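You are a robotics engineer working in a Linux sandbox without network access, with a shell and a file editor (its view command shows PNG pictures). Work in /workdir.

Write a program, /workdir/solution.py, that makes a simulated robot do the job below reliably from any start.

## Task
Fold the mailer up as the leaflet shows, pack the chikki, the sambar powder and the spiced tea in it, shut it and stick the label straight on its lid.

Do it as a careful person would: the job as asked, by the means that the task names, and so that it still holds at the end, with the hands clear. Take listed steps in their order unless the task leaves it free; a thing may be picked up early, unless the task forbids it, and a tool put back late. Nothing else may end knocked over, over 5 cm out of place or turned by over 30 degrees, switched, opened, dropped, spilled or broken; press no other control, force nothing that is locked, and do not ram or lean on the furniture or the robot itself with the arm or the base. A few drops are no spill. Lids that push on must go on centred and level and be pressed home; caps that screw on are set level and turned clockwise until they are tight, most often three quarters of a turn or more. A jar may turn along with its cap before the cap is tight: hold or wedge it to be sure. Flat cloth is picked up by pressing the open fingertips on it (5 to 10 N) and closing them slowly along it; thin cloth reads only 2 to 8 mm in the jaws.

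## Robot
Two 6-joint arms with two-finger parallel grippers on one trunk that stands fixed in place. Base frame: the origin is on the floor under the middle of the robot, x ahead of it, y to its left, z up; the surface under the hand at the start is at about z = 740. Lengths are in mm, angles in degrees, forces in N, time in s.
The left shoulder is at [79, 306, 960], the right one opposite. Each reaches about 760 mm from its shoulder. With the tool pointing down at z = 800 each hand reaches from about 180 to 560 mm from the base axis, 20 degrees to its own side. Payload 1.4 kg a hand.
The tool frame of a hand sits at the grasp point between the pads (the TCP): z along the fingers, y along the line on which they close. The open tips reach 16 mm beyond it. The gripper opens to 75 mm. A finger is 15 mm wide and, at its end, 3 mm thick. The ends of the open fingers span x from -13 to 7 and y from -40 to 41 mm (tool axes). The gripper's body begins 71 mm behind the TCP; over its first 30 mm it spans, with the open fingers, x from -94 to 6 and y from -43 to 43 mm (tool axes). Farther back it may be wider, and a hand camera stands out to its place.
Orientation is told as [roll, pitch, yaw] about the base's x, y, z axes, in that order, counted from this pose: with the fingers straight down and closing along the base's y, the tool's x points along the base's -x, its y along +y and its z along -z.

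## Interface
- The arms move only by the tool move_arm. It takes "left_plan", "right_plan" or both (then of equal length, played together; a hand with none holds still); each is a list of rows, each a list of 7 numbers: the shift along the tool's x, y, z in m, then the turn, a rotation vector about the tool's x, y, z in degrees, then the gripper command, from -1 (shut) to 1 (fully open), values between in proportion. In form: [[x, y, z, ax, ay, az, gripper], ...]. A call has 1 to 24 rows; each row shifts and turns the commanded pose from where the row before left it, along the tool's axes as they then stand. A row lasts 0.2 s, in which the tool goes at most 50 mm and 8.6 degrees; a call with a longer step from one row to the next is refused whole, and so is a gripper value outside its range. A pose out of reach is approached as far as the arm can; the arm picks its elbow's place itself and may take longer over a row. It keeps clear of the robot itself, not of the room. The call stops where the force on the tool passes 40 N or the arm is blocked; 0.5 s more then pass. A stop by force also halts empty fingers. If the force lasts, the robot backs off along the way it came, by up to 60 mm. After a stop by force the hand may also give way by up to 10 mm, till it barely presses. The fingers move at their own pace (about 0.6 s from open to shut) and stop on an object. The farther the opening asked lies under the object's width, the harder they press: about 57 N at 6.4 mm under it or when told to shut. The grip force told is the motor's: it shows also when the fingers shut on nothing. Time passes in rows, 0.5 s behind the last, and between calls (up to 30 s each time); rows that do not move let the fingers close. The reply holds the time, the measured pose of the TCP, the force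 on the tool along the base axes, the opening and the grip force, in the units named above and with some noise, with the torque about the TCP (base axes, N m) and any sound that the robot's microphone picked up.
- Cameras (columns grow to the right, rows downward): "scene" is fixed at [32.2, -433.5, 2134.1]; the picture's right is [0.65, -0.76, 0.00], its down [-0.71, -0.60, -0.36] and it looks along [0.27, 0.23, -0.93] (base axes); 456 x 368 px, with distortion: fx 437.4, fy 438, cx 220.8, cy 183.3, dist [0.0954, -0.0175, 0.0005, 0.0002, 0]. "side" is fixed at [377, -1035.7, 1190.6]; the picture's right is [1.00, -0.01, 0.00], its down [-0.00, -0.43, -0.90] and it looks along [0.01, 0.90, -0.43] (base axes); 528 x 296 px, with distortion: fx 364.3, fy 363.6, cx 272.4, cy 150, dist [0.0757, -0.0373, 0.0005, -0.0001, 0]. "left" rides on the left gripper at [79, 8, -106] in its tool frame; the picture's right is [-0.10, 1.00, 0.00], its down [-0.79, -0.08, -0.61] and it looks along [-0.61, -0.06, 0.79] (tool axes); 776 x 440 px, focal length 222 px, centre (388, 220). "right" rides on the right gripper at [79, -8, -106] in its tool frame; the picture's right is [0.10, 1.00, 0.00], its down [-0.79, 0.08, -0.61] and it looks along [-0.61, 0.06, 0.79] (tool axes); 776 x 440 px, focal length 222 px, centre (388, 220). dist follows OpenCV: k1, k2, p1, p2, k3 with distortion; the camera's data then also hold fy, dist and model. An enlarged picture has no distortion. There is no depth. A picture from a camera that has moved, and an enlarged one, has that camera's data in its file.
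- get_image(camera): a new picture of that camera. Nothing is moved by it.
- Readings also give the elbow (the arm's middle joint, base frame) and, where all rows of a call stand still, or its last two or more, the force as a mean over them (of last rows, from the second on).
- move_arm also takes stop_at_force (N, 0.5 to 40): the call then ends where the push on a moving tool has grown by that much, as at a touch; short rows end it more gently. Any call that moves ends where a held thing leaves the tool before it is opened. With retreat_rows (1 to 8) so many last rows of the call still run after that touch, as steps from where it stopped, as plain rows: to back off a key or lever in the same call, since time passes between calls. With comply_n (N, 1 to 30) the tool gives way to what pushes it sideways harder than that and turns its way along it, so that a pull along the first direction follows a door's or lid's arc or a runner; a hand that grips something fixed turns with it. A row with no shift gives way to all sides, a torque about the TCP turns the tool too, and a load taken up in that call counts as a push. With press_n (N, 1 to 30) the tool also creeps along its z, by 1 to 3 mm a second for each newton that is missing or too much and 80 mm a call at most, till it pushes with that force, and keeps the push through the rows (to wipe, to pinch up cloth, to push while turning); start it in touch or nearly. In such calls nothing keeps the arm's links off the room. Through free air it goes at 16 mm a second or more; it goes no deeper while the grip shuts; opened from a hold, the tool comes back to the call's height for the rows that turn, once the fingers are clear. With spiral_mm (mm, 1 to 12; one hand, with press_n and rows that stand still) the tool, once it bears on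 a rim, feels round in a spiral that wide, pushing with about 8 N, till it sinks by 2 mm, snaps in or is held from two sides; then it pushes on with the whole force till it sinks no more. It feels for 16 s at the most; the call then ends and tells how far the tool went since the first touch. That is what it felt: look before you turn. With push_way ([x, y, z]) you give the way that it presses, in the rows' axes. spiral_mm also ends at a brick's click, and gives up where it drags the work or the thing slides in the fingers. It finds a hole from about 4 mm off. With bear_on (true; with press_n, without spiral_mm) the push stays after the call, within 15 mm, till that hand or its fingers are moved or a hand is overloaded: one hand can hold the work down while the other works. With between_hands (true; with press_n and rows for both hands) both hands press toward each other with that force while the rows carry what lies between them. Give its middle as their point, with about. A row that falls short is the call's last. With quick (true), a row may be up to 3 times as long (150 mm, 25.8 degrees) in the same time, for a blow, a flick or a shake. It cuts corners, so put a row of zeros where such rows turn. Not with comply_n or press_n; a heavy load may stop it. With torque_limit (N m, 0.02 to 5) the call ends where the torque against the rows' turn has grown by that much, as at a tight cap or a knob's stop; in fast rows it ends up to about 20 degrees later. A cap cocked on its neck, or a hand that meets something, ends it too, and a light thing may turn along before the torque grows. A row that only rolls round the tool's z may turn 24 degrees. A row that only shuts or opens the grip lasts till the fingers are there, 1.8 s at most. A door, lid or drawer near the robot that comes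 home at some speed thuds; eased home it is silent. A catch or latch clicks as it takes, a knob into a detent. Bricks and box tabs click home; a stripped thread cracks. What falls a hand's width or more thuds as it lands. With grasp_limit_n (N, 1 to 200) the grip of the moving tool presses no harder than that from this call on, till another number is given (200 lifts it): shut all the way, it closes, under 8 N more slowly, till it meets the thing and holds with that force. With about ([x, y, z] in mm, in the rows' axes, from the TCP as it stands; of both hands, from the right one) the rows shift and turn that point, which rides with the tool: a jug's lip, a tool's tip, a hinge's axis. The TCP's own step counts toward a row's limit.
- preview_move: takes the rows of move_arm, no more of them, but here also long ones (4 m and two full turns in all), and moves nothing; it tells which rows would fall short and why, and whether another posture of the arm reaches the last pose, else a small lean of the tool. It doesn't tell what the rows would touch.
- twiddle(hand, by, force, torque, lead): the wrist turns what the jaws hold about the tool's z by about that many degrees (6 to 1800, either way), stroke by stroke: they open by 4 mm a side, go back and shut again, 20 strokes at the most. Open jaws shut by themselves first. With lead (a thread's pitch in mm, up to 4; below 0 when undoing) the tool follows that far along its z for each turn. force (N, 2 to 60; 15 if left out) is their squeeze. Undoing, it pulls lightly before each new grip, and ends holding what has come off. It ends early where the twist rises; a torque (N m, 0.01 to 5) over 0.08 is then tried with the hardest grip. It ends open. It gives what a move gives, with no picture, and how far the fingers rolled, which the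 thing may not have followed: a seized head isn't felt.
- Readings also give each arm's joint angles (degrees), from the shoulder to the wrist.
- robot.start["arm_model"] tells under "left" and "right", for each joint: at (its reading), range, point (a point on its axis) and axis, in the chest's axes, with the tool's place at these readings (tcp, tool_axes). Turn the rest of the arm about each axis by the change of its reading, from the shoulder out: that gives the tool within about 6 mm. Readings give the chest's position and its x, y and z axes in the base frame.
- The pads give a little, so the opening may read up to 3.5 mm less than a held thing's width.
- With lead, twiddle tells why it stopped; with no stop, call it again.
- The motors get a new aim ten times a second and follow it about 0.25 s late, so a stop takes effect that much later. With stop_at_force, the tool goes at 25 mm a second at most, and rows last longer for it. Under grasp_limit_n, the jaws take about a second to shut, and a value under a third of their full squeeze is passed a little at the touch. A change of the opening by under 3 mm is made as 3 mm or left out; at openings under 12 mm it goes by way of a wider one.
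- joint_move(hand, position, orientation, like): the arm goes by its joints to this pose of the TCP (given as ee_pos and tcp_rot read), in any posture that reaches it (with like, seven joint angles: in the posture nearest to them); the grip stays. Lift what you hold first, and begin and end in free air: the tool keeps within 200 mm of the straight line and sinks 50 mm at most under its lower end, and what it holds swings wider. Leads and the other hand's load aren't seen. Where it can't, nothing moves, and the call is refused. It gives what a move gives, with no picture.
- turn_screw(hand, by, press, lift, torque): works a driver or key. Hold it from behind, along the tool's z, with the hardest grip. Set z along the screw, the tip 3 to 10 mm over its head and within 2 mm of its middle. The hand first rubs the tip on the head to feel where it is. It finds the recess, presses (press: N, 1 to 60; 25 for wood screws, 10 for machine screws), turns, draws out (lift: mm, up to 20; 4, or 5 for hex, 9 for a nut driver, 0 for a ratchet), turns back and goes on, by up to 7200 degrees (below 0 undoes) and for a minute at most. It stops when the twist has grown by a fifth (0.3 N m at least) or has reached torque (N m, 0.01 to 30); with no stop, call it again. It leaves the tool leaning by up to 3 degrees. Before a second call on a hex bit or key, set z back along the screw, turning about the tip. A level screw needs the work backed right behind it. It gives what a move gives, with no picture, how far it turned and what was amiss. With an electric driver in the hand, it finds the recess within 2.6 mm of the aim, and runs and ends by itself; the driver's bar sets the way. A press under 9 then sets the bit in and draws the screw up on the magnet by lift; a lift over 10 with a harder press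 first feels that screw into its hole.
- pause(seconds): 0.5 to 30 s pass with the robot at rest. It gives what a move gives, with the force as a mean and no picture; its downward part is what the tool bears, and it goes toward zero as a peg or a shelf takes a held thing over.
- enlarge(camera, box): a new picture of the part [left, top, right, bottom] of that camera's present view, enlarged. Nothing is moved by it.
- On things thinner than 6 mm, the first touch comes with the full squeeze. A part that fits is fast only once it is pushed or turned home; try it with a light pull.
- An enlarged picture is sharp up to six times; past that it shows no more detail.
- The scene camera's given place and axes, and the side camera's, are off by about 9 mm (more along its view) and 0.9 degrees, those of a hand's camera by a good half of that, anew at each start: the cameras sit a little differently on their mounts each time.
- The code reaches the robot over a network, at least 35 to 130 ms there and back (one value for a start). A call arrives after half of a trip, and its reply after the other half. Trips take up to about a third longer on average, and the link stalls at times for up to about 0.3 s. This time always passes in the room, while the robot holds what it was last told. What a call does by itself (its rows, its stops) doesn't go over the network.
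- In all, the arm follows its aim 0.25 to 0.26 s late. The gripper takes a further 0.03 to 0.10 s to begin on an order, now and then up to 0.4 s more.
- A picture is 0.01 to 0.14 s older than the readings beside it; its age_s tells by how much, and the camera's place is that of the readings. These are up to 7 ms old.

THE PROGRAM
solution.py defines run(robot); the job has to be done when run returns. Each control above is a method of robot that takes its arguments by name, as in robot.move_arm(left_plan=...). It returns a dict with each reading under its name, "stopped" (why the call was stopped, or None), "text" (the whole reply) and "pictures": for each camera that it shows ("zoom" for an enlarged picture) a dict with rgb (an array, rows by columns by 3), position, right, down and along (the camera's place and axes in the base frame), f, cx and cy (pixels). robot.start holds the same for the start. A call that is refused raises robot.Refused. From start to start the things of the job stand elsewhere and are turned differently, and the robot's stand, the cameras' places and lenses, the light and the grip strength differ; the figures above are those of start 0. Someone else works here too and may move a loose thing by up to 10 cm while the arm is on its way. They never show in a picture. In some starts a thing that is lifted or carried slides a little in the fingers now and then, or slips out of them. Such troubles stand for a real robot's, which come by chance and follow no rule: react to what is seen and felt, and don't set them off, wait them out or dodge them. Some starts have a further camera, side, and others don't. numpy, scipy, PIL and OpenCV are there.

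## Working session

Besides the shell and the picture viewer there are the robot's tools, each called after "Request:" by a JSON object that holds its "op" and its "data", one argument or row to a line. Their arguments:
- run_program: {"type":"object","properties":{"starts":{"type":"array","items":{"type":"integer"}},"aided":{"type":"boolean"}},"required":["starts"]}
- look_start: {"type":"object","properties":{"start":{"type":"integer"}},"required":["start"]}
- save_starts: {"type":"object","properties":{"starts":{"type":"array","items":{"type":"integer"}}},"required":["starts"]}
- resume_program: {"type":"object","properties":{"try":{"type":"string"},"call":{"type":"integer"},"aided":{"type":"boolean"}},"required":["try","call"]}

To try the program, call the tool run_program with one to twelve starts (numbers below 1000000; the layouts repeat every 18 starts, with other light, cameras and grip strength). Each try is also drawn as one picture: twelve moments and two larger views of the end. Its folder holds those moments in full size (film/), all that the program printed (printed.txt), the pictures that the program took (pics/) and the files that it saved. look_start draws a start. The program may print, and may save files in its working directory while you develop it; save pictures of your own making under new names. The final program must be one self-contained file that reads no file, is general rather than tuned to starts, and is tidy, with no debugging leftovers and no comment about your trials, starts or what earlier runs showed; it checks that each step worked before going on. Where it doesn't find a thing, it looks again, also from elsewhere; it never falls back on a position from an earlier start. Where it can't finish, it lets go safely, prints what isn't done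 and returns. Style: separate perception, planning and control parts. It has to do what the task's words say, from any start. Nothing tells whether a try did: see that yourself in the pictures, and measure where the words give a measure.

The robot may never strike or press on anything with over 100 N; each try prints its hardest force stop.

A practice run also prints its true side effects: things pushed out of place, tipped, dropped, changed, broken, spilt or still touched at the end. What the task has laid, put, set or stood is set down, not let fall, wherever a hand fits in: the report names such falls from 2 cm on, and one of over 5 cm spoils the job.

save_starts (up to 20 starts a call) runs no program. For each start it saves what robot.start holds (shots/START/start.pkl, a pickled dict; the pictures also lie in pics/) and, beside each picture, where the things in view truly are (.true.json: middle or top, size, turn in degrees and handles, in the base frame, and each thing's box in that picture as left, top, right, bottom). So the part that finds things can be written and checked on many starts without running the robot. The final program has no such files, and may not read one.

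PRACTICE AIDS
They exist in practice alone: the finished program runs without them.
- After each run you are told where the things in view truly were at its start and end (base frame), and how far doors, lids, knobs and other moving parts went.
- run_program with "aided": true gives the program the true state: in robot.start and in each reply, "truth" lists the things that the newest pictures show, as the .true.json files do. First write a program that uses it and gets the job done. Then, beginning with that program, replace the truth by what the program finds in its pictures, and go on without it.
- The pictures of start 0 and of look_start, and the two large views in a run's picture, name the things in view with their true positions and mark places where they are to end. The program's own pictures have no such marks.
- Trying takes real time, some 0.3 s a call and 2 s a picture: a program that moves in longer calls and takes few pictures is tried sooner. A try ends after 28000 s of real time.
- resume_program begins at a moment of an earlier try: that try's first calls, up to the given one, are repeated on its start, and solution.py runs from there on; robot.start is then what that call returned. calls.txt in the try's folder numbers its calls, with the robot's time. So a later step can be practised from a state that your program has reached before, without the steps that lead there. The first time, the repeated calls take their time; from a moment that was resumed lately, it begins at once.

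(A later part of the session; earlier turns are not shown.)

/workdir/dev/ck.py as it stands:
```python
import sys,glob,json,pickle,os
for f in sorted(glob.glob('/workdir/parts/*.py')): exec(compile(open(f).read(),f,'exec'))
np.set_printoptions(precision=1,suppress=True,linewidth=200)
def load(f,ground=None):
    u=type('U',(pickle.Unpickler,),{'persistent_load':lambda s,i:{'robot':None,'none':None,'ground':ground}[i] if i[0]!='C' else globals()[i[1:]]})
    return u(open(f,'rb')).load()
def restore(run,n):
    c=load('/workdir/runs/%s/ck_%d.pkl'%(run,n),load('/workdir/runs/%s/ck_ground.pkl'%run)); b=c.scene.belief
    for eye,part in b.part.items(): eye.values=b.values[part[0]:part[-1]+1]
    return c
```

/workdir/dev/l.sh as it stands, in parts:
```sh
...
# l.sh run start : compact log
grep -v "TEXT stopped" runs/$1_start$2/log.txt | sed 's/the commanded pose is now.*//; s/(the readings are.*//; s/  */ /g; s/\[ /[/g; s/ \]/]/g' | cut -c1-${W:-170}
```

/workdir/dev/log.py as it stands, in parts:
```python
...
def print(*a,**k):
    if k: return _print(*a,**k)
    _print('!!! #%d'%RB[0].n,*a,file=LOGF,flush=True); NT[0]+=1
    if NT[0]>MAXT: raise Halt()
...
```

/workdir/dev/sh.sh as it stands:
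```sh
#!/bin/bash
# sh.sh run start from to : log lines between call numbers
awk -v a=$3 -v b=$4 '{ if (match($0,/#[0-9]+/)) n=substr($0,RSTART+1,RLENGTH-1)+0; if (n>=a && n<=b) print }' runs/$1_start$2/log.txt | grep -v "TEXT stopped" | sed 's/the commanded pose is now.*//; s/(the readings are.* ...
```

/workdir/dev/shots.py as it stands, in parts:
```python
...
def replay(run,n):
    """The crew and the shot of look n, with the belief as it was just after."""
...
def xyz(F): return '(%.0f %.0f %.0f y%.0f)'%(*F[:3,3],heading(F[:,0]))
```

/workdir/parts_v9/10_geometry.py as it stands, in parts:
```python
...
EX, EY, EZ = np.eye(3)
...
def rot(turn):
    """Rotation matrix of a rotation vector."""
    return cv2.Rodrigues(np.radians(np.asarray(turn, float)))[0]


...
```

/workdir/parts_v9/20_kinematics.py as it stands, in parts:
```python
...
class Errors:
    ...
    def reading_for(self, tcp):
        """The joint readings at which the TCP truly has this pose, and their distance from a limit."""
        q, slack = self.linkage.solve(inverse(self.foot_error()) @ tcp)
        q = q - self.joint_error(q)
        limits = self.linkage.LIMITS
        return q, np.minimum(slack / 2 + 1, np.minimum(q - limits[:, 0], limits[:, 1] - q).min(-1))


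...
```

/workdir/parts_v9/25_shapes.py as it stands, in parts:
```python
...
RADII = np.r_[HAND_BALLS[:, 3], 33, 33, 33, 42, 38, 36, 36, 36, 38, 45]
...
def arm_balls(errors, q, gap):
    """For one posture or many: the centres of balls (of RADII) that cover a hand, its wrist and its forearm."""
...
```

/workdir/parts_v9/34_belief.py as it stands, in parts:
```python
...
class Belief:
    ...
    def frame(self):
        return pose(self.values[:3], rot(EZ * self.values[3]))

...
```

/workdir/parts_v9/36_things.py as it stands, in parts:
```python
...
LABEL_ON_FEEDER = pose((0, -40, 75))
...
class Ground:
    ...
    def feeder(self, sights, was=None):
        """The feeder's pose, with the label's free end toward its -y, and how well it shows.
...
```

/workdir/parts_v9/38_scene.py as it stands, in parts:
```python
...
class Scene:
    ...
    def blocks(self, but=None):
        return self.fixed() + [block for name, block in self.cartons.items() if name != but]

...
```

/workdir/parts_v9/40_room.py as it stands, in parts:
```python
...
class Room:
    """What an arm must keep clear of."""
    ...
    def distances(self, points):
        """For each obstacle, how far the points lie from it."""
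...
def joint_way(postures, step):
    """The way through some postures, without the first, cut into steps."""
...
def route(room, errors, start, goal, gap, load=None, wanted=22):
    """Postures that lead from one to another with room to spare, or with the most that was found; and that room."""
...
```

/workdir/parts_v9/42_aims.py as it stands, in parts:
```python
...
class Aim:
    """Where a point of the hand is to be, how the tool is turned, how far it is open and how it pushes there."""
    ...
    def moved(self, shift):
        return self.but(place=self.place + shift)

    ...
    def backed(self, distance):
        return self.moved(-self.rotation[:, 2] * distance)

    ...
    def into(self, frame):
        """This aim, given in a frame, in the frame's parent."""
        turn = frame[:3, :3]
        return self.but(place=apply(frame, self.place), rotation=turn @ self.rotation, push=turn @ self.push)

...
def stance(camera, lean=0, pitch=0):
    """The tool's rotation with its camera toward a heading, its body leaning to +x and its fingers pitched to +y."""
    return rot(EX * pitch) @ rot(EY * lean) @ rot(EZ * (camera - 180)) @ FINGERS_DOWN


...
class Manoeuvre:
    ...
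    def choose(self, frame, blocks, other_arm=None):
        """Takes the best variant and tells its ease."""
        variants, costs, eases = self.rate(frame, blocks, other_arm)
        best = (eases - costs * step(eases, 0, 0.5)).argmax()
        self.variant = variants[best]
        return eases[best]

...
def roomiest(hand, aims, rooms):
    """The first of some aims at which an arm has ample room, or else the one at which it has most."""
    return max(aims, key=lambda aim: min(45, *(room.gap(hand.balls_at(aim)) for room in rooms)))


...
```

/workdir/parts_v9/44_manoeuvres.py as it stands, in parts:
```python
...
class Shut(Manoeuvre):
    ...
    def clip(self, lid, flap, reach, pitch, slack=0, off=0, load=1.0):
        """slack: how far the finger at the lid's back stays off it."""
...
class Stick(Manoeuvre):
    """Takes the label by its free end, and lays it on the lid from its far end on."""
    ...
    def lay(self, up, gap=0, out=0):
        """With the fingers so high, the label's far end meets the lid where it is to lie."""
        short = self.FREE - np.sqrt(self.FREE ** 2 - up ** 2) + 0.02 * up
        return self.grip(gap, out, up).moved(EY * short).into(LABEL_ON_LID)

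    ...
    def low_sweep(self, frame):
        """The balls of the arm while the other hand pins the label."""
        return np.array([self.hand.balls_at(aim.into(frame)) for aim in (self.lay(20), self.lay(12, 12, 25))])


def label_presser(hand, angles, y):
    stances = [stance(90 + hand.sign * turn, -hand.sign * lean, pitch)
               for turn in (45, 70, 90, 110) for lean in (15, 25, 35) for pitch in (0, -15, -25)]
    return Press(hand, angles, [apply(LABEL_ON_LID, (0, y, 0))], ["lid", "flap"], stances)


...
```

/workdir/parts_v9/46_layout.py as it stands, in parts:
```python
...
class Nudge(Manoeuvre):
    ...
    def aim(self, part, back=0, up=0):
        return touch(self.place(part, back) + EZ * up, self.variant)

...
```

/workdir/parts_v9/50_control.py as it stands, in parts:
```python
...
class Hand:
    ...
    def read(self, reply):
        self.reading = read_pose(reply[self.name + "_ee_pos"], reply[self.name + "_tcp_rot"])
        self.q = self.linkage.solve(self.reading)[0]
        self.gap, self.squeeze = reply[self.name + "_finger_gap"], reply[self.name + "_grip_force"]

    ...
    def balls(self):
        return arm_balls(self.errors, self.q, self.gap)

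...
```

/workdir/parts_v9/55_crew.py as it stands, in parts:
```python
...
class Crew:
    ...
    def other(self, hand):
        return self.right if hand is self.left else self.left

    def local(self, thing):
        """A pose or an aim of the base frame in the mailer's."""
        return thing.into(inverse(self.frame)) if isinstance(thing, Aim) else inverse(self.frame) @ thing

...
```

```bash
cd /workdir && for s in 69 57; do n=$(grep -m1 '== #.* roll_side' runs/096_start$s/log.txt | sed 's/== #\([0-9]*\).*/\1/'); W=170 dev/sh.sh 096 $s $((n+8)) $((n+27)) | grep -v look; done; ls runs/096_start65/look_03[0-4]*; cat parts/15_mailer*.py | head -70
```

```text
 #242 go R [189.3 -8. 76.] e [0.8 -2.7 -0.7] trim [-0.6 2.2 0.6] F [-0.7 0.9 0.5] g60.2 o+=38
 #243 go R [105.5 -8. 111.2] e [-0.5 0.2 -0.1] trim [-0.4 2.1 0.7] F [1.2 -2.5 -1.1] g59.9 i+=20 fe+=88 t+=3 o+=78 be+=88
 #244 go R [75.7 -8. 103.6] e [-0.3 0.2 -0.7] trim [-0.3 2. 1.] F [1.2 -2.4 1.2] g59.9 i+=28 fe+=90 t+=8 o+=90 be+=90
 #245 go R [55.1 -8. 87.3] e [4.6 -0.1 -3.] trim [-2.5 2. 2.5] F [2.2 -1.6 3.1] g59.9 i+=42 t+=30
 #246 go R [50.8 -8. 70.9] e [-1.4 0.6 0.9] trim [-1.8 1.7 2.] F [1.6 -2.1 1.4] g60.2 i+=40 t+=50
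 #247 go R [52.3 -8. 54.2] e [0.6 0.8 -1.6] trim [-1.8 1.7 2.9] F [0.8 -1.9 0.9] g49.1 i+=42 t+=72
 #248 go R [58.1 -8. 39.1] e [-0.3 -0. -2.3] trim [-1.8 1.7 4.] F [0.4 -0.8 3.] g42.1 i+=44 t+=89
 #249 go R [68.4 -8. 27.3] e [-1.3 -1.3 3.6] trim [-1.8 1.7 4.] F [1.5 -3.6 3.2] g30.8 i+=58 t+=92
 #250 go R [78. -8. 21.5] e [-0.2 -0.3 8.7] trim [-1.8 1.7 4.] F [-1.1 0.5 5.9] g21.1 i+=69
 #251 go R [94.8 -8. 22.6] e [-1.5 -0.7 9.1] trim [-1.8 1.7 4.] F [-0.4 -0.7 3.4] g8.6/36 i+=111 t+=69
== #251 t490 cpu70 draw_tabs_in R 
 #252 go R [94.8 -10.5 27.7] e [-1.2 0.9 3.8] trim [-1.8 1.7 4.] F [0.1 2.5 1.] g8.6/36 
 #253 go R [94.8 -10.5 27.7] e [-2.7 1. 4.1] trim [-1.8 1.7 4.] F [-0.6 1.5 -0.6] g13.0/1 i+=104 t+=71
 #254 go R [94.8 -10.5 27.7] e [-1.2 -0.3 3.3] trim [-1.8 1.7 4.] F [-0.2 0.8 0.7] g8.9/20 i+=110
 #255 go R [94.8 -10.5 27.7] e [-0.9 -0.8 3.4] trim [-1.8 1.7 4.] F [0.8 0.6 6.1] g8.9/20 
 #256 go R [94.8 -10.5 27.7] e [0.2 -1.1 3.4] trim [-1.8 1.7 4.] F [-0.5 1.5 12.3] g8.9/20 
 #257 go R [94.8 -10.5 27.7] e [0.9 -1.1 3.2] trim [-1.8 1.7 4.] F [-0. -0.1 15.] g8.9/20 
 #258 go R [94.8 -10.5 27.7] e [1.4 -1.6 3.1] trim [-1.8 1.7 4.] F [0.5 -0.2 20.9] g8.9/20 
#259 TEXT heard: click, click
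 #259 go R [94.8 -10.5 27.7] e [3.7 -3.7 1.2] trim [-1.8 1.7 4.] F [-0.2 -0.9 23.7] g9.2/21 i+=100 t+=80
 #260 go R [189.9 -8. 75.2] e [-0.7 0.1 -0.2] trim [0.6 -0. 0.1] F [0.5 -3.8 1.4] g59.8 o+=38
 #261 go R [105.5 -8. 111.2] e [-1.4 -0.8 0.8] trim [1.3 0.4 -0.3] F [0.7 0.1 -1.3] g59.8 fe+=88 o+=79 t+=3 i+=20
 #262 go R [75.7 -8. 103.6] e [1.2 -0.2 -1.] trim [0.7 0.5 0.2] F [2.3 -2.6 0.3] g59.8 fe+=90 o+=90 t+=7 be+=90 i+=28
 #263 go R [55.1 -8. 87.3] e [2.9 -1.4 -1.4] trim [-0.8 1.2 0.9] F [2.9 -2.4 1.9] g59.6 be-=72 t+=30 i+=41
 #264 go R [50.8 -8. 70.9] e [-2.5 -0.3 0.8] trim [0.5 1.3 0.5] F [1.8 -1.5 2.7] g59.8 t+=50
 #265 go R [52.3 -8. 54.2] e [0.6 -0.3 -2.4] trim [0.5 1.3 1.7] F [1.8 -2.6 1.5] g48.8 t+=73
 #266 go R [58.1 -8. 39.1] e [0.5 -2.4 -1.7] trim [0.5 1.3 2.5] F [-0.3 -1.6 1.5] g42.0 o+=88 t+=91
 #267 go R [68.4 -8. 27.3] e [-0.8 -2. 3.4] trim [0.5 1.3 2.5] F [0.7 -1. 3.3] g32.1 t+=97 i+=51
 #268 go R [78. -8. 21.5] e [-0.4 -1.1 8.2] trim [0.5 1.3 2.5] F [-1. -1.2 7.8] g22.4/7 o+=90 i+=61
 #269 go R [94.8 -8. 22.6] e [-1. -0.2 9.1] trim [0.5 1.3 2.5] F [-0.2 0.4 2.7] g8.6/51 t+=70 i+=110
== #269 t562 cpu86 draw_tabs_in R 
 #270 go R [94.8 -9.6 29.2] e [-1.5 0.7 2.5] trim [0.5 1.3 2.5] F [-1.1 2.3 -0.3] g9.2/8 
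 #271 go R [94.8 -9.6 29.2] e [-1.2 0.2 1.9] trim [0.5 1.3 2.5] F [-1.2 1.9 4.1] g9.2/8 
 #272 go R [94.8 -9.6 29.2] e [-1.1 -1.3 1.3] trim [0.5 1.3 2.5] F [-0.7 2. 7.2] g9.2/8 t+=73 i+=107
#273 TEXT heard: click, click
 #273 go R [94.8 -9.6 29.2] e [0. -2.2 -1.4] trim [0.5 1.3 2.5] F [-1.1 1.1 10.9] g9.5/9 t+=81 i+=100
 #275 go R [94.7 -36.9 109.3] e [-1.7 2.8 3.4] trim [0.5 1.3 2.5] F [0.5 -0.2 -1.1] g31.5 
 -> E(369 2 -89) T(362 9 -88 t0) front=87/84 back=88/88 lid=-25/-25 fe+=90/90 be+=90/90 o+=89/90 t+=85/81 i+=95/99 fe-=84/84 be-=72/72 w-=12/12 i-=19/17
== #276 t574 cpu87 seat_side R
 choose Press R 1.30 ([93.8 -10. 66.],t0>-180,c-160) 
runs/096_start65/look_0301_l.jpg
runs/096_start65/look_0307_r.jpg
runs/096_start65/look_0325_r.jpg
runs/096_start65/look_0327_r.jpg
runs/096_start65/look_0345_r.jpg
runs/096_start65/look_0347_r.jpg
runs/096_start65/look_0349_r.jpg
# ============================================================================
# The mailer: x along its length, y toward the lid, z up from the table
# ============================================================================

CARD = 3.0
SIDES = (1, -1)


class Panel:
    """A panel of the flat blank: its parent, a point of its crease, the way out from there, and its outline."""

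    def __init__(self, parent, crease, out, outline):
        self.parent, self.crease, self.out = parent, vec(*crease, CARD / 2), vec(*out, 0)
        self.axis, self.outline = cross(self.out, EZ), np.array(outline, float)

    def bend(self, angle):
        return turned(self.crease, self.axis * angle)


def mirrored(half, axis):
    """An outline from one half of it."""
    flip = vec(-1, 1) if axis == 0 else vec(1, -1)
    return list(half) + [point * flip for point in np.array(half, float)[::-1]]


def make_panels():
    notch = [(11 * cosd(a), -121.3 + 11 * sind(a)) for a in (0, 36, 72)]
    corner = [(60.3 + 22 * cosd(a), 271.8 + 22 * sind(a)) for a in (0, 30, 60, 90)]
    ear = np.array([(94.8, 62), (146, 62), (150, 66), (150, 103.5), (125, 117.7), (94.8, 120)])
    wing = np.array([(87, 124), (103.5, 129.7), (114, 137), (125, 149.5), (135, 163), (140.8, 173.5), (140.8, 211.5),
                     (87, 230.5)])
    panels = {
        "base": Panel(None, (0, 59), (0, -1), mirrored([(98.2, -59), (98.2, 59)], 0)),
        "front": Panel("base", (0, -59), (0, -1), mirrored([(94.8, -59), (94.8, -121.3)] + notch, 0)),
        "back": Panel("base", (0, 59), (0, 1), mirrored([(94.8, 59), (94.8, 121.7)], 0)),
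        "lid": Panel("back", (0, 121.7), (0, 1), mirrored([(87, 121.7), (87, 236.6)], 0)),
        "flap": Panel("lid", (0, 236.6), (0, 1), mirrored([(82.3, 236.6)] + corner, 0)),
    }
    for s in SIDES:
        def strip(parent, half):
            return Panel(parent, (s * half[0][0], 0), (s, 0), mirrored([(s * x, y) for x, y in half], 1))

        panels["front ear", s] = Panel("front", (s * 94.8, -91), (s, 0), ear * (s, -1))
        panels["back ear", s] = Panel("back", (s * 94.8, 91), (s, 0), ear * (s, 1))
        panels["wing", s] = Panel("lid", (s * 87, 177), (s, 0), wing * (s, 1))
        panels["outer", s] = strip("base", [(98.2, 60.3), (161.2, 60.3)])
        panels["top", s] = strip(("outer", s), [(161.2, 56.4), (168.1, 56.4)])
        panels["inner", s] = strip(("top", s), [(168.1, 56.2), (229.5, 52.5), (229.5, 42), (232, 42), (232, 20),
                                                (229.5, 20)])
    return panels


PANELS = make_panels()
NAMES = list(PANELS)
SLOTS = [np.array([(89.3, 19), (94.5, 19), (94.5, 43), (89.3, 43)]) * (s, t) for s in SIDES for t in SIDES]


def placed(name, angles):
    """The pose that takes a panel from the flat blank to where these crease angles put it.

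    The base has an angle, too: the weight of the lid can tip it up about its back crease.
    """
    panel = PANELS[name]
    bend = panel.bend(angles.get(name, 0.0))
    return bend if panel.parent is None else placed(panel.parent, angles) @ bend


def all_placed(angles):
    frames = {None: np.eye(4)}
    for name, panel in PANELS.items():
```

```bash
cd /workdir && W=170 dev/sh.sh 096 65 190 222 | grep -v 'park\|route'; W=170 dev/sh.sh 096 65 280 298 | grep -v 'park\|route'; for s in 54 55 57 59 60 61 62 63 65 66 69 70; do echo -n "$s: "; grep -A22 '== #.* fold_ear . fe' runs/096_start$s/log.txt | grep -e '->' | sed 's/.*\(front=[0-9\/-]*\).*\(fe+=[0-9\/-]*\).*\(fe-=[0-9\/-]*\).*/\1 \2 \3 |/; s/.*-> E.*\(front=[0-9\/-]*\).*\(fe+=[0-9\/-]*\).*/\1 \2 |/' | tr '\n' ' '; echo; done
```

```text
 #190 look R True q0.83/210 d [2. 1.6 0.2] E(334 112 -85) T(350 121 -83 t0) w+=17/9
 -> E(334 112 -85) T(350 121 -83 t0) front=81/84 back=62/59 lid=-30/-28 flap=-6/-6 w+=17/9 i+=14/14 i-=16/14
== #190 t374 cpu71 fold_ear R fe+
 choose EarFold R 0.81 (15,1,144) 
 choose Press L 1.30 ([-140. 0. 3.],t0>-180,c-60) 
 #192 go L [-140. 0. 11.] e [-2. -4.9 -3.6] trim [1.6 3.9 2.9] F [-0.4 -1. 2.4] g0.0 
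 #193 go L [-140. 0. 3.] e [-1.6 1.4 -2.5] trim [1.6 3.9 2.9] F [0.4 1.2 12.7] g0.0 
 #196 look R True q0.78/191 d [2.6 -3.3 -0.5] E(334 113 -85) T(350 121 -83 t0) fe+=-1/-1
 #197 go R [143.6 -64.2 72.6] e [1.6 0.7 0.4] trim [-1.3 -0.6 -0.3] F [1. 0.2 2.] g27.0 
 #198 go R [134.9 -63.1 38.8] e [-0.2 -1.5 -1.2] trim [-1.2 0.2 0.2] F [-0.5 0.3 1.8] g27.0 
 #199 go R [134.9 -63.1 38.8] e [-1.6 6.2 1.2] trim [-1.2 0.2 0.2] F [1.8 -3.8 0.5] g2.0/58 fe+=15
 #199 grip 2.0
 #200 go R [62.4 -39.3 41.3] e [-2.8 0.9 0.9] trim [-1.2 0.2 0.2] F [1.3 -2.5 0.5] g2.2/58 front=81 fe+=139
 #201 go R [60.4 -42.3 40.9] e [-1. 3.8 1.3] trim [-1.2 0.2 0.2] F [0.3 -1.8 -0.2] g2.2/58 
 #203 go R [97.1 -22.9 43.] e [3.3 -1.1 -0.4] trim [-1.2 0.2 0.2] F [-3.9 4.5 -0.4] g2.0/58 fe+=79
 #204 go R [97.8 -15.1 92.4] e [8.2 -0.6 -0.6] trim [-1.2 0.2 0.2] F [2.9 -5.2 -0.6] g22.0 
 #206 look R True q0.80/345 d [4.7 4.3 0.2] E(332 115 -85) T(348 121 -84 t0) 
 -> E(332 115 -85) T(348 121 -84 t0) front=82/83 back=60/59 lid=-29/-28 flap=-6/-6 fe+=82/78 w+=10/9 i+=13/14 i-=15/14
== #206 t418 cpu81 fold_ear R be+
 place (332 130 -76) EarFolR 0.43
== #206 t418 cpu82 drag Straddle 
 choose Straddle L 0.76 22 
 #207 go L [-135.7 1.4 48.] e [-0.4 1.6 1.7] trim [1.6 3.9 2.9] F [0.3 0.5 -2.] g0.0 front=83
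 #211 look L True q0.72/211 d [-2.4 -0.2 -1.1] E(332 115 -85) T(348 121 -84 t0) 
 #212 go L [-1.2 -45. 43.] e [-2.4 -0.2 -2.5] trim [0. 0. 0.] F [-0.6 -0.6 2.] g75.0 
 #213 go L [15. -52. 3.] e [-6.1 -4.1 -2.1] trim [0. 0. 0.] F [-4.2 -3.6 8.2] g74.8 
 #214 go L [15. -59. 3.] e [-2.4 3. -0.4] trim [0. 0. 0.] F [3.8 2.9 0.2] g2.0/58 front=89 back=58
 #215 go L [8.7 -54.4 3.] e [0.9 5.9 0.5] trim [-0.7 -4.7 0.] F [2.2 0.7 0.9] g2.0/58 
 #216 go L [8.7 -54.4 3.] e [0.5 2. 0.5] trim [-1.1 -6.3 0.] F [-0.3 2.7 0.4] g2.0/58 
 #217 go L [-34. -57.3 128.6] e [1.6 -5.9 -0.2] trim [-1.1 -6.3 0.] F [-3.3 -2.7 -1.7] g23.9 front=84
 #218 look L True q0.68/211 d [-2.9 -4.1 0.1] E(336 129 -76) T(352 133 -75 t0) 
 -> E(336 129 -76) T(352 133 -75 t0) front=81/84 back=60/59 lid=-29/-27 flap=-6/-6 fe+=81/78 w+=9/9 i+=13/15 i-=15/14
 choose EarFold R 0.60 (65,1,122) 0.7t0 0.9t0 2.3i+ 2.8fe+ 1.8fe+ 1.6front 0.6reach
 choose Press L 1.30 ([-140. 0. 3.],t0>-180,c-60) 
 #220 go L [-140. 0. 11.] e [-1. -6. -3.7] trim [0.8 4.8 3.] F [-1. 0.5 2.3] g0.0 
 #221 go L [-140. 0. 3.] e [-2. 1.3 -2.7] trim [0.8 4.8 3.] F [1.4 -0.2 12.5] g0.0 
 #280 go L [-33.5 -56.9 128.4] e [3. -3.1 -1.] trim [4.2 -2.6 0.] F [-0.1 0.1 -3.3] g23.9 front=84
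 #281 look L True q0.71/209 d [-7.2 -6.8 -0.4] E(371 31 -88) T(389 38 -88 t0) 
 -> E(371 31 -88) T(389 38 -88 t0) front=82/84 back=54/55 lid=-29/-28 flap=-5/-6 fe+=79/78 be+=69/70 w+=9/9 i+=14/15 fe-=84/84 be-=85/83 i-=14/14
 choose Scoop R 0.81 20 
 choose Press L 0.79 ([-10. -15. 3.],t36>180,c-134) 
 #283 go L [-10. -15. 11.] e [-2.9 1.2 -3.] trim [2.3 -1. 2.4] F [-3.3 -3.2 1.5] g0.0 
 #284 go L [-10. -15. 3.] e [-2.7 -2. -4.1] trim [2.3 -1. 2.4] F [0.4 -0.8 15.3] g0.0 
 #286 look R True q0.71/240 d [2.2 0.1 -1.6] E(370 32 -88) T(389 38 -88 t0) 
 #287 go R [245. 0. 12.] e [2. -2.8 -1.] trim [-1.6 2.2 0.8] F [0.7 -0.6 1.5] g29.5 
 #288 go R [240. 0. 6.] e [-0.6 0.1 0.3] trim [-1.2 2.2 0.6] F [-0.6 0.5 0.9] g29.5 
 #289 go R [218. 0. 6.] e [-3. 0.4 1.3] trim [-1.2 2.2 0.6] F [1.5 2.2 -1.2] g29.5 
 #290 go R [204.6 -0. 41.3] e [-0.4 -0.1 -2.1] trim [-1.2 2.2 0.6] F [1.8 2.2 -3.9] g7.0 i+=22 t+=4 o+=8
 #291 go R [203.8 0. 48.3] e [-1.9 -0.1 -1.4] trim [-1.2 2.2 0.6] F [0.6 0.6 -1.9] g2.0/58 i+=24 o+=11
 #291 grip 2.0
 #292 go R [187.2 0. 76.5] e [-1.2 0.7 -2.6] trim [-0.6 1.8 1.9] F [-0.3 1.4 -3.9] g2.0/58 i+=22 o+=28
 #293 go R [141.3 0. 110.4] e [2.1 0.5 -4.2] trim [-1.7 1.6 3.9] F [0.6 -3.5 -2.2] g2.0/58 front=81 o+=55 fe+=81
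 #294 go R [82.8 0. 117.9] e [3.3 0.9 -0.3] trim [-3.3 1.1 4.1] F [0.9 -1. -3.2] g2.0/58 o+=85 fe+=88 be+=86
 #296 go R [159.5 0. 102.] e [-3.1 0.8 1.6] trim [-3.3 1.1 4.1] F [-1.7 -0.1 -1.2] g2.0/58 i+=14 t+=0 o+=55 fe+=81 be+=70
 #297 go R [176.3 0. 143.7] e [-2.5 1.3 3.1] trim [-3.3 1.1 4.1] F [1.1 -0.9 -1.1] g24.9 o+=45
 #298 look R True q0.76/270 d [-0.2 0.6 -0.3] E(369 31 -88) T(388 37 -88 t0) 
 -> E(369 31 -88) T(388 37 -88 t0) front=84/80 back=55/55 lid=-29/-28 flap=-6/-6 fe+=81/81 be+=71/70 w+=8/9 o+=45/45 i+=14/16 fe-=84/84 be-=85/83 i-=14/14
== #298 t619 cpu110 roll_side R
 choose Roll R 1.16 20 
54: front=85/88 fe+=-33/-30 fe-=-29/-30 | front=85/86 fe+=86/85 fe-=86/85 | 
55: front=85/86 fe+=87/85 fe-=-10/-9 | front=84/84 fe+=86/85 fe-=87/85 | 
57: front=84/85 fe+=88/85 fe-=-12/-13 | front=84/85 fe+=87/85 fe-=87/84 | 
59: front=83/88 fe+=-35/-37 fe-=-2/-37 | front=85/86 fe+=85/84 fe-=87/85 | 
60: front=87/85 fe+=89/85 fe-=-14/-13 | front=85/86 fe+=86/85 fe-=84/85 | 
61: front=86/87 fe+=88/85 fe-=-30/-31 | front=85/86 fe+=86/85 fe-=86/84 | 
62: front=85/86 fe+=87/85 fe-=-19/-19 | front=85/85 fe+=86/85 fe-=87/84 | 
63: front=88/85 fe+=88/85 fe-=-18/-18 | front=87/85 fe+=85/85 fe-=85/85 | 
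65: front=82/83 fe+=82/78 | front=82/84 fe+=79/78 fe-=86/84 | 
66: front=84/87 fe+=88/85 fe-=-12/-13 | front=84/85 fe+=85/85 fe-=84/83 | 
69: front=86/83 fe+=88/85 fe-=-13/-12 | front=88/84 fe+=86/85 fe-=84/84 | 
70: front=83/88 fe+=-16/-14 fe-=-13/-14 | front=84/85 fe+=85/85 fe-=87/85 | 
```

```bash
cd /workdir && W=170 dev/sh.sh 096 60 520 540 | grep -v ' go '; grep -h 'plan_stick' runs/096*/log.txt; for s in 54 55 57 59 61 62 63 66 70; do grep -A32 '== #.* lay_label' runs/096_start$s/log.txt | grep -B4 -A1 -m1 'park . *$' | grep 'route\|park' | tr '\n' ' '; grep -A32 '== #.* lay_label' runs/096_start$s/log.txt | grep -m1 choose | cut -c1-80;  grep -A32 '== #.* lay_label' runs/096_start$s/log.txt | grep 'g12' | tail -1 | cut -c1-100; done; W=170 dev/sh.sh 096 70 22 33;  W=170 dev/sh.sh 096 61 228 242
```

```text
 #525 look R True q0.85/86 d [2.1 7.4 -0.2] E(372 6 -93) T(372 0 -94 t0) lid=89/91
 park R
 #527 look R True q0.78/121 d [-1.3 1.3 0.6] E(371 6 -93) T(372 0 -94 t0) lid=88/91
 -> E(371 6 -93) T(372 0 -94 t0) front=90/89 back=90/91 lid=88/91 flap=89/88 fe+=90/90 be+=90/90 w+=94/94 o+=89/90 t+=86/90 i+=95/89 fe-=90/90 be-=90/90 w-=96/94 o-=89/90
== #527 t1110 cpu179 stick_label
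== #527 t1110 cpu179 take_label
 plan_stick right (-15, 45, -1) 1.4J3 1.0J3 1.0t0 1.8front 1.2flap
 park L
 #530 look R True q0.78/31 d [-0.8 -0. 0.1] E(371 6 -93) T(372 0 -94 t0) 
 label 0.97 (423 -295 -81) label T(417 -302 815 y-82 t0)
 #535 look R None q0.00/5 d [0. 0. 0.] E(371 6 -93) T(372 0 -94 t0) 
 label -0.02 (387 -290 -89) label T(421 -301 864 y-81 t50)
 -> label T(421 -301 864 y-81 t50)
== #535 t1127 cpu181 lay_label Stick
 choose Press L 1.30 ([10. 28. 66.],t29>151,c165) 
 #537 look R True q0.74/181 d [-0.7 -1.6 0.2] E(372 5 -93) T(372 0 -94 t0) 
   plan_stick right (0, 35, -1) 1.6J6 1.6J6 1.6t0 2.2front 1.4robot
   plan_stick right (0, 35, -1) 1.0J6 1.0J6 1.1J6 2.2front 1.3flap
   plan_stick right (0, 35, -1) 1.3J6 1.3J6 1.4J6 2.3front 1.3flap
   plan_stick right (0, 35, -1) 1.7J6 1.7J6 1.3t+ 2.3front 1.3robot
   plan_stick right (-15, 45, -1) 1.4J3 1.0J3 1.0t0 1.8front 1.2flap
   plan_stick right (15, 45, -1) 0.6J6 0.7J6 1.0J6 2.1front 1.7flap
   plan_stick left (60, 35, 1) -4.0J6 -3.9J6 -3.5J6 -4.4J4 -4.1J4
   plan_stick right (0, 35, -1) 3.0fe+ 1.8t+ 1.3o+ 2.2front 1.4robot
   plan_stick right (0, 35, -1) 1.3J6 1.3J6 1.4J6 2.2front 1.5robot
   plan_stick left (0, 35, 1) 1.5front 1.5front 1.5lid 2.3front 1.1robot
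   plan_stick right (0, 35, -1) 3.0fe+ 2.1t+ 1.6t0 2.2front 1.2robot
   plan_stick right (0, 35, -1) 2.0J3 1.9J3 1.6t0 2.2front 1.1robot
   park R    choose Press L 1.30 ([10. 28. 66.],t15>-180,c159) 
     #545 go R [ 10.  -70.8 106.7] e [-2.3  1.   3.2] trim [-0.7  1.6  4. ] F [-1.6  0.9 -2.1] g12.2
   park R    choose Press L 1.30 ([10. 28. 66.],t15>-180,c159) 
     #527 go R [ 10.  -70.8 106.7] e [-1.8  0.1  1.4] trim [-0.5 -0.9  0.7] F [ 4.   1.4 -0.2] g12.2
   park R    choose Press L 1.30 ([10. 28. 66.],t15>-180,c159) 
     #536 go R [ 10.  -70.8 106.7] e [-0.8  0.2  0.5] trim [-0.9 -2.   1.6] F [ 0.4  1.  -1. ] g12.3
   park R    choose Press L 1.30 ([10. 28. 66.],t15>-180,c159) 
     #604 go R [ 10.  -70.8 106.7] e [-1.  -0.5  0.9] trim [-2.1  2.1  0.5] F [ 0.5  0.9 -1.3] g12.3
   park R    choose Press L 1.30 ([10. 28. 66.],t15>-180,c159) 
     #606 go R [ 10.  -70.8 106.7] e [-2.   1.8  1.6] trim [-0.8 -0.3  1.8] F [-1.4 -0.2 -1.5] g12.2
   park R    choose Press L 1.30 ([10. 28. 66.],t15>-180,c159) 
     #505 go R [ 10.  -70.8 106.7] e [-2.4 -0.1  1.9] trim [-2.8 -0.1  2.9] F [-4.4  0.5 -2.4] g12.3
   park L    choose Press R 1.30 ([10. 28. 66.],t15>0,c21) 
     #600 go L [ 10.  -70.8 106.7] e [0.5 0.5 1.4] trim [ 2.  -0.2  0.9] F [ 0.4  1.5 -0.8] g12.2/0 
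   park R    choose Press L 1.30 ([10. 28. 66.],t15>-180,c159) 
     #609 go R [ 10.  -70.8 106.7] e [-1.8  0.7  1.5] trim [-1.2  0.8  2.8] F [-0.8 -0.2  0. ] g12.2
   park L    choose Press L 1.30 ([10. 28. 66.],t15>-180,c159) 
     #580 go R [ 10.  -70.8 106.7] e [-2.9  1.4  1.8] trim [-1.1  1.   0.6] F [-0.7  1.  -0.8] g12.2
== #22 t41 cpu18 shove 
 #25 look L True q0.91/244 d [1.7 0.1 -0.] E(316 91 -52) T(331 86 -53 t0) 
 #26 look R True q0.81/240 d [0.6 -0.3 0.3] E(316 91 -52) T(331 86 -53 t0) 
 #27 go L [-167.3 76.8 10.] e [-0.9 -0.4 -0.1] trim [0.7 0.4 0.1] F [0.1 0.6 1.5] g0.0 
 #28 go R [167.3 -76.8 10.] e [-0.7 -1.5 -1.1] trim [0.5 1.2 0.8] F [0.8 -3.4 1.2] g0.0 
#29 STOP move_arm ['left_plan', 'right_plan'] stopped in row 3 (left hand): the force on the tool passed its limit at 40 N 
!!! #29 bringing the mailer within reach: stopped in row 3 (left hand): the force on the tool passed its limit at 40 N 
 #30 go L [-169. 75.2 92.6] e [0.7 0.3 -0.2] trim [0.7 0.4 0.1] F [-0.4 -0. -1.8] g0.0 
 #31 go R [168.5 -79.9 91.4] e [1.8 2.4 0.8] trim [0.5 1.2 0.8] F [0.4 -1.9 -1.9] g0.0 
 park L
 park R
 #228 look R True q0.74/339 d [0.8 -0.5 1.] E(372 8 -91) T(363 14 -90 t0) 
 -> E(372 8 -91) T(363 14 -90 t0) front=88/87 back=66/65 lid=-27/-25 flap=-4/-4 fe+=86/85 be+=72/70 i+=14/14 fe-=-32/-31 w-=9/10 i-=18/17
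== #228 t463 cpu73 fold_ear L fe-
 choose EarFold L 0.77 (20,-1,144) 
 #229 go L [-143.4 -36. 47.2] e [1.3 3.4 1.] trim [1.3 2.5 1.3] F [1.6 1.7 -2.3] g0.0 
 choose Press R 1.30 ([140. -40. 3.],t12>-90,c-160) 
 #231 go R [140. -40. 11.] e [2.7 -5.4 -4.1] trim [-2.2 4.3 3.3] F [0. -1.4 1.1] g0.0 
 #232 go R [140. -40. 3.] e [-0.6 -0.1 -1.1] trim [-2.2 4.3 3.3] F [0.7 -0.5 16.8] g0.0 o+=0
 #234 look L True q0.83/157 d [-1.6 2.4 -0.5] E(372 8 -91) T(363 14 -90 t0) fe-=-31/-31
 #235 go L [-141.5 -81.7 70.1] e [0.2 -4.2 -2.1] trim [-0.2 3.4 1.7] F [-0.2 -2.9 0.8] g26.2 
 #236 go L [-129.6 -80.9 37.2] e [-0.6 -0.4 0.5] trim [0.1 3.6 1.5] F [-0.5 -0. 1.2] g26.2 
#237 STOP move_arm ['left_plan'] stopped in row 2 (right hand): the force on the tool passed its limit at 40 N 
!!! #238 folding an ear: stopped in row 2 (right hand): the force on the tool passed its limit at 40 N 
 #239 go L [-162.4 -79.9 122.2] e [1.7 -0.3 1.5] trim [0.1 3.6 1.5] F [1.3 -0.5 -2.2] g23.9 fe-=-11 front=88
 #240 go R [139.8 -54.4 76.5] e [0.7 1.1 1.4] trim [-2.2 4.3 3.3] F [1. -1. -3.3] g0.0 
 park L
 park R
```

```bash
cd /workdir && cat dev/x_rest.py; cat build.sh; cat parts/40_room*.py
```

```text
def rest_from(k):
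    def f(crew):
        todo=list(STEPS)[k:]
        try:
            while todo: STEPS[todo[0]](crew); todo.pop(0)
        except Unfinished as w: print('Failed',w)
        crew.stand_clear()
    return f
#!/bin/bash
# usage: build.sh [extra files appended]
cd /workdir; cat parts/*.py "$@" > solution.py; python3 -c "import ast;ast.parse(open('solution.py').read())"

# ============================================================================
# Planning: free room and routes through it
# ============================================================================

def outline_maps():
    """For each panel, how far each point of the flat blank's plane lies outside it."""
    coarse = BLANK.map[2::4, 2::4]
    return np.array([cv2.distanceTransform(np.pad(np.uint8(coarse != index), 60, constant_values=1), cv2.DIST_L2, 5)
                     for index in range(len(NAMES))])


OUTLINE_MAPS = outline_maps()


class Block:
    """An upright box that stands on the table."""

    def __init__(self, frame, size):
        """frame: at the middle of its foot."""
        self.frame, self.size = frame, np.array(size, float)

    def distance(self, points):
        local = apply(inverse(self.frame), points) - EZ * self.size[2] / 2
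        beyond = np.abs(local) - self.size / 2
        return np.linalg.norm(np.maximum(beyond, 0), axis=-1) + np.minimum(beyond.max(-1), 0)


ROBOT_BODY = [Block(pose((0, 0, 0)), (326, 830, 852)), Block(pose((0, 0, 0)), (90, 90, 2000))]


class Room:
    """What an arm must keep clear of."""

    def __init__(self, frame, angles, blocks=(), other_arm=None, touched=()):
        self.table, self.blocks, self.other_arm = frame[2, 3], list(blocks), other_arm
        self.frames, self.touched = frame @ all_placed(angles), touched

    def distances(self, points):
        """For each obstacle, how far the points lie from it."""
        found = {"table": points[..., 2] - self.table}
        for name, frame, outside in zip(NAMES, self.frames, OUTLINE_MAPS):
            flat = apply(inverse(frame), points)
            cell = (flat[..., :2] - BLANK.CORNER + 60).clip(0, vec(*outside.shape[::-1]) - 1).astype(int)
            found[name] = np.hypot(outside[cell[..., 1], cell[..., 0]], flat[..., 2] - CARD / 2) - CARD / 2
        found["robot"] = np.minimum(*(block.distance(points) for block in ROBOT_BODY)) - 10
        found["robot"][..., -4:] = 1000
        for index, block in enumerate(self.blocks):
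            found["thing", index] = block.distance(points)
        if self.other_arm is not None:
            found["other arm"] = arm_distance(points, self.other_arm) - 5
        return found

    def gap(self, balls):
        return min((distance - RADII).min() for name, distance in self.distances(balls).items()
                   if name not in self.touched)

    def eases(self, balls, working):
        """For each obstacle, the room left as a share of what is wanted, which grows away from the fingertips.

        So many mm of the fingers' ends may meet what is to be touched.
        """
        back = np.r_[16 - HAND_BALLS[:, 2], np.full(len(RADII) - len(HAND_BALLS), 200)]
        wanted = 6 + np.minimum(0.2 * back, 16)
        return {name: ((distance - RADII + 3) / wanted)[..., back > (working if name in self.touched else 0)].min(-1)
                for name, distance in self.distances(balls).items()}


def joint_way(postures, step):
    """The way through some postures, without the first, cut into steps."""
    way = []
    for a, b in zip(postures, postures[1:]):
        count = 1 + int((np.abs(b - a) * (1.5, 1.5, 1.5, 1, 1, 0.7)).max() / step)
        way += [a + (b - a) * (i + 1) / count for i in range(count)]
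    return way


def route(room, errors, start, goal, gap, load=None, wanted=22):
    """Postures that lead from one to another with room to spare, or with the most that was found; and that room."""
    def tightest(postures, floor):
        least = wanted
        way = joint_way(postures, 3.5)
        for index in np.argsort((np.arange(len(way)) * 0.618) % 1):
            balls = arm_balls(errors, way[index], gap)
            allowed = min(max(np.linalg.norm(balls - end, axis=1).mean(), 0) * 0.25 + spare
                          for end, spare in zip(ends, spares))
            least = min(least, room_at(way[index], balls) + max(wanted - allowed, 0))
            if least <= floor:
                break
        return least

    def room_at(q, balls):
        if load is None:
            return room.gap(balls)
        carried = room.distances(apply(errors.true_tcp(q), load))
        return min(room.gap(balls), *(far.min() - 5 for far in carried.values()))

    def raised(q, back, up):
        tcp = errors.true_tcp(q)
        posture, margin = errors.reading_for(shifted(tcp, EZ * up - tcp[:3, 2] * back))
        return posture if margin > 0 else q

    ends = [arm_balls(errors, q, gap) for q in (start, goal)]
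    spares = [room_at(q, end) - 1 for q, end in zip((start, goal), ends)]
    chance, limits = np.random.default_rng(0), errors.linkage.LIMITS
    ways = [[]] + [[raised(start, a, b), raised(goal, a, b)] for a, b in
                   ((40, 0), (0, 40), (50, 50), (100, 0), (0, 110), (80, 110), (0, 200))]
    for _ in range(150):
        early, late = (raised(q, chance.uniform(0, 110), chance.uniform(0, 120)) for q in (start, goal))
        middle = (early + late) / 2 + chance.normal(size=6) * (20, 15, 15, 25, 25, 25)
        ways.append([early, middle.clip(limits[:, 0] + 5, limits[:, 1] - 5), late])
    best, most = [], -np.inf
    for way in ways:
        least = tightest([start] + way + [goal], most)
        if least > most:
            best, most = way, least
        if most >= wanted - 3:
            break
    return best + [goal], most
```

```bash
cd /workdir && cat dev/shots.py | head -40; grep -h -B1 -A1 'route room' runs/096*/log.txt | grep -c 'route room'; grep 'route room' runs/096*/log.txt | awk '{print $1,$4}' | tr '\n' ' '; ls runs/096_start60/film | head -20
```

```text
exec(open('dev/ck.py').read())
import re
def replay(run,n):
    """The crew and the shot of look n, with the belief as it was just after."""
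    D=pickle.load(open(f'runs/{run}/data.pkl','rb')); i=max(k for k,d in enumerate(D) if d['n']==n); d=D[i]; nx=D[min(i+1,len(D)-1)]
    ck=max(k for k in (int(re.findall(r'ck_(\d+)',f)[0]) for f in glob.glob(f'runs/{run}/ck_[0-9]*.pkl')) if k<=n)
    c=restore(run,ck); b=c.scene.belief; h=getattr(c,d['cam']); k=c.hands.index(h)
    b.values[:]=d['values']; b.covariance=np.float64(d['cov'])
    for e,p,q,g in zip(c.hands,d['postures'],d['q'],d['gaps']): e.errors.posture,e.q,e.gap=p,q,g
    cam=h.linkage.forward(d['q'][k])@h.errors.mount
    f=min(glob.glob(f'runs/{run}/pics/*_{h.name}.json'),key=lambda f:np.linalg.norm(json.load(open(f))['position']-cam[:3,3]))
    pic=json.load(open(f)); pic['rgb']=cv2.imread(f[:-4]+'png')[...,::-1]
    shot=Shot(pic,h); v=shot.view; iv=inverse(shot.camera())
    for e in c.hands: v.hide(apply(iv,e.balls()),RADII)
    v.table,v.card=d['palettes'][h.name]; c.scene.publish(); c.scene.shot=shot; c.truth=d['truth']; c.guesses=d['guesses']; c.ang=d['ang']
    return c,shot
def xyz(F): return '(%.0f %.0f %.0f y%.0f)'%(*F[:3,3],heading(F[:,0]))
2
runs/096_start60/log.txt: 1 runs/096_start70/log.txt: 12 00_0s.png
01_42s.png
02_93s.png
03_150s.png
04_215s.png
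05_305s.png
06_390s.png
07_544s.png
08_747s.png
09_926s.png
10_1084s.png
11_1224s.png
```

```bash
cd /workdir && cat > /tmp/a60.py <<'E'
exec(open('dev/shots.py').read())
c,shot=replay('096_start60',537)
R,L=c.right,c.left
src=c.local(c.scene.feeder@LABEL_ON_FEEDER)
st=Stick(R,c.angles,src); st.variant=(-15,45,-1)
pin=label_presser(L,c.angles,28); print(pin.choose(c.frame,c.scene.blocks(),st.low_sweep(c.frame)))
a=pin.aim().into(c.frame); L.q=L.aim_q=L.errors.reading_for(a.tcp)[0]; L.gap=0
for out in (0,20,35,50):
    b=st.lay(12,12,out).into(c.frame); q,m=R.errors.reading_for(b.tcp); R.q=R.aim_q=q; R.gap=12
    room=Room(c.frame,c.angles,c.scene.blocks(),L.balls())
    print(out,np.round(q),round(m,1),{str(k):round((v-RADII).min()) for k,v in room.distances(R.balls()).items() if (v-RADII).min()<60})
print('frame',xyz(c.frame),'feeder',xyz(c.scene.feeder))
hand=R
def parkaim(hand):
    (x, y), balls = c.frame[:2, 3], c.other(hand).balls()
    rooms = [Room(c.frame, c.angles, c.scene.blocks(), balls)]
    aims = [Aim((np.clip(x - 10, 320, 400), hand.sign * (np.clip(hand.sign * y + 230, 200, 400) + out), 875 + up), rot(EX * hand.sign * -15) @ stance(90 * hand.sign), 75) for out, up in ((0, 0), (60, 30), (130, 50), (220, 60), (300, 60))]
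    return roomiest(hand,aims,rooms)
g=parkaim(R); qg=R.errors.reading_for(g.tcp)[0]; print('goal',g.place,np.round(qg))
for back in (0,40,70):
    a=pin.aim().moved(EZ*5*bool(back)).backed(back).into(c.frame); L.q=L.aim_q=L.errors.reading_for(a.tcp)[0]
    room=Room(c.frame,c.angles,c.scene.blocks(),L.balls())
    way,most=route(room,R.errors,R.q,qg,75)
    print('back',back,'room',most,[np.round(w) for w in way])
    for q in joint_way([R.q]+way,10):
        d={str(k):round((v-RADII).min()) for k,v in room.distances(arm_balls(R.errors,q,75)).items()}; k=min(d,key=d.get); print('%s:%d'%(k,d[k]),end=' ')
    print()
E
python3 /tmp/a60.py
```

```text
1.3
0 [ 66.  48.  86.  48. -47. -14.] 40.1 {'front': 14, 'lid': 1, 'flap': 7, "('front ear', -1)": 26, "('wing', -1)": 23, "('outer', -1)": 25, "('top', -1)": 22, "('inner', -1)": 23, 'other arm': 39}
20 [ 68.  47.  84.  53. -47. -11.] 35.4 {'front': 21, 'lid': 14, 'flap': 15, "('front ear', -1)": 41, "('wing', -1)": 41, "('outer', -1)": 39, "('top', -1)": 40, "('inner', -1)": 41, 'robot': 59, 'other arm': 36}
35 [ 69.  47.  82.  56. -47.  -9.] 31.8 {'front': 29, 'lid': 24, 'flap': 24, "('front ear', -1)": 54, "('wing', -1)": 55, "('outer', -1)": 53, "('top', -1)": 54, "('inner', -1)": 54, 'robot': 51, 'other arm': 31}
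50 [ 71.  46.  81.  60. -46.  -7.] 28.1 {'front': 40, 'lid': 37, 'flap': 36, 'robot': 46, 'other arm': 22}
frame (371 6 739 y-93) feeder (465 -289 739 y-81)
goal [ 361.3 -224.1  875. ] [ 12.  11. 112.  55.  15. -77.]
back 0 room 5.3085479736328125 [array([ 71.,  46.,  81.,  60., -46.,  -7.]), array([ 59.,  27.,  96.,  83., -28.,  -1.]), array([ 12.,   9., 106.,  63.,  15., -77.]), array([ 12.,  11., 112.,  55.,  15., -77.])]
other arm:22 other arm:7 other arm:10 other arm:22 other arm:16 other arm:20 other arm:19 ('front ear', 1):29 ('front ear', 1):42 front:61 front:76 ('thing', 0):93 ('thing', 0):58 
back 40 room 22 [array([ 71.,  46.,  81.,  60., -46.,  -7.]), array([ 59.,  27.,  96.,  83., -28.,  -1.]), array([ 12.,   9., 106.,  63.,  15., -77.]), array([ 12.,  11., 112.,  55.,  15., -77.])]
other arm:33 other arm:24 other arm:27 other arm:39 front:32 front:25 front:26 ('front ear', 1):29 ('front ear', 1):42 front:61 front:76 ('thing', 0):93 ('thing', 0):58 
back 70 room 15.031196594238281 [array([ 73.,  45.,  77.,  67., -46.,  -4.]), array([ 47.,  14., 100.,  78.,  14., -73.]), array([ 11.,   8.,  90.,  81.,  15., -78.]), array([ 12.,  11., 112.,  55.,  15., -77.])]
other arm:24 other arm:15 other arm:18 other arm:24 other arm:24 other arm:34 front:32 front:29 front:25 ('front ear', 1):30 ('front ear', 1):45 front:60 front:76 ('front ear', 1):97 ('front ear', 1):96 ('front ear', 1):95 ('thing', 0):86 ('thing', 0):58 
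```

```bash
cd /workdir && for d in runs/09[0-5]*/ runs/08*/; do n=$(grep -c '== #.* fold_front' $d/log.txt 2>/dev/null); if [ "${n:-0}" -gt 1 ]; then echo -n "$d "; awk '/== #.* fold_front/{f=1} f&&/->/{print; f=0}' $d/log.txt | sed 's/.*\(front=[0-9\/-]*\).*/\1/' | tr '\n' ' '; echo; fi; done; echo; for d in runs/09[3-6]*/; do awk -v d=$d '/->/{l=$0} /== #.* roll_side/{if(!s){s=1; match(l,/front=[0-9\/-]*/); a=substr(l,RSTART,RLENGTH); match(l,/fe\+=[0-9\/-]*/); b=substr(l,RSTART,RLENGTH)}; n++} /== #.* tuck_side/{t++} END{if(s) print d,a,b,"rolls",n,"tucks",t+0}' $d/log.txt; done
```

```text
runs/092_start27/ front=14/14 front=86/88 
runs/083_start3/    -> sambar T(328 332 751 y81 t0) chikki T(419 -432 749 y-17 t0) spiced T(330 -510 751 y-37 t0) front=81/83 
runs/086_start5/ front=16/16 front=16/16 front=16/16 
runs/087_start12/ front=80/82 front=72/73 front=72/72 
runs/087_start13/ front=79/81 front=84/86 
runs/087_start14/ front=12/13 front=82/84 
runs/087_start6/ front=80/82 front=86/87 
runs/087_start7/ front=80/81 front=72/73 front=71/72 
runs/087_start9/ front=80/82 front=86/88 

runs/093_start37/ front=88/85 fe+=86/84 rolls 2 tucks 0
runs/093_start38/ front=86/83 fe+=85/83 rolls 2 tucks 0
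runs/093_start40/ front=87/84 fe+=88/85 rolls 2 tucks 0
runs/093_start41/ front=85/82 fe+=86/84 rolls 2 tucks 0
runs/093_start42/ front=84/78 fe+=73/74 rolls 1 tucks 0
runs/093_start44/ front=89/86 fe+=85/84 rolls 2 tucks 0
runs/093_start46/ front=87/85 fe+=87/85 rolls 2 tucks 0
runs/093_start49/ front=87/84 fe+=87/85 rolls 2 tucks 0
runs/093_start50/ front=86/83 fe+=87/85 rolls 2 tucks 0
runs/093_start53/ front=87/84 fe+=85/84 rolls 2 tucks 0
runs/096_start54/ front=88/86 fe+=87/85 rolls 2 tucks 0
runs/096_start55/ front=87/84 fe+=87/85 rolls 2 tucks 0
runs/096_start57/ front=88/84 fe+=87/85 rolls 2 tucks 0
runs/096_start59/ front=91/88 fe+=86/85 rolls 2 tucks 0
runs/096_start60/ front=88/85 fe+=87/85 rolls 2 tucks 0
runs/096_start61/ front=89/86 fe+=87/85 rolls 2 tucks 0
runs/096_start62/ front=88/85 fe+=86/85 rolls 2 tucks 0
runs/096_start63/ front=91/88 fe+=87/85 rolls 2 tucks 0
runs/096_start65/ front=84/80 fe+=81/81 rolls 7 tucks 0
runs/096_start66/ front=90/87 fe+=87/85 rolls 2 tucks 0
runs/096_start69/ front=87/84 fe+=87/85 rolls 2 tucks 0
runs/096_start70/ front=89/87 fe+=86/85 rolls 2 tucks 0
```

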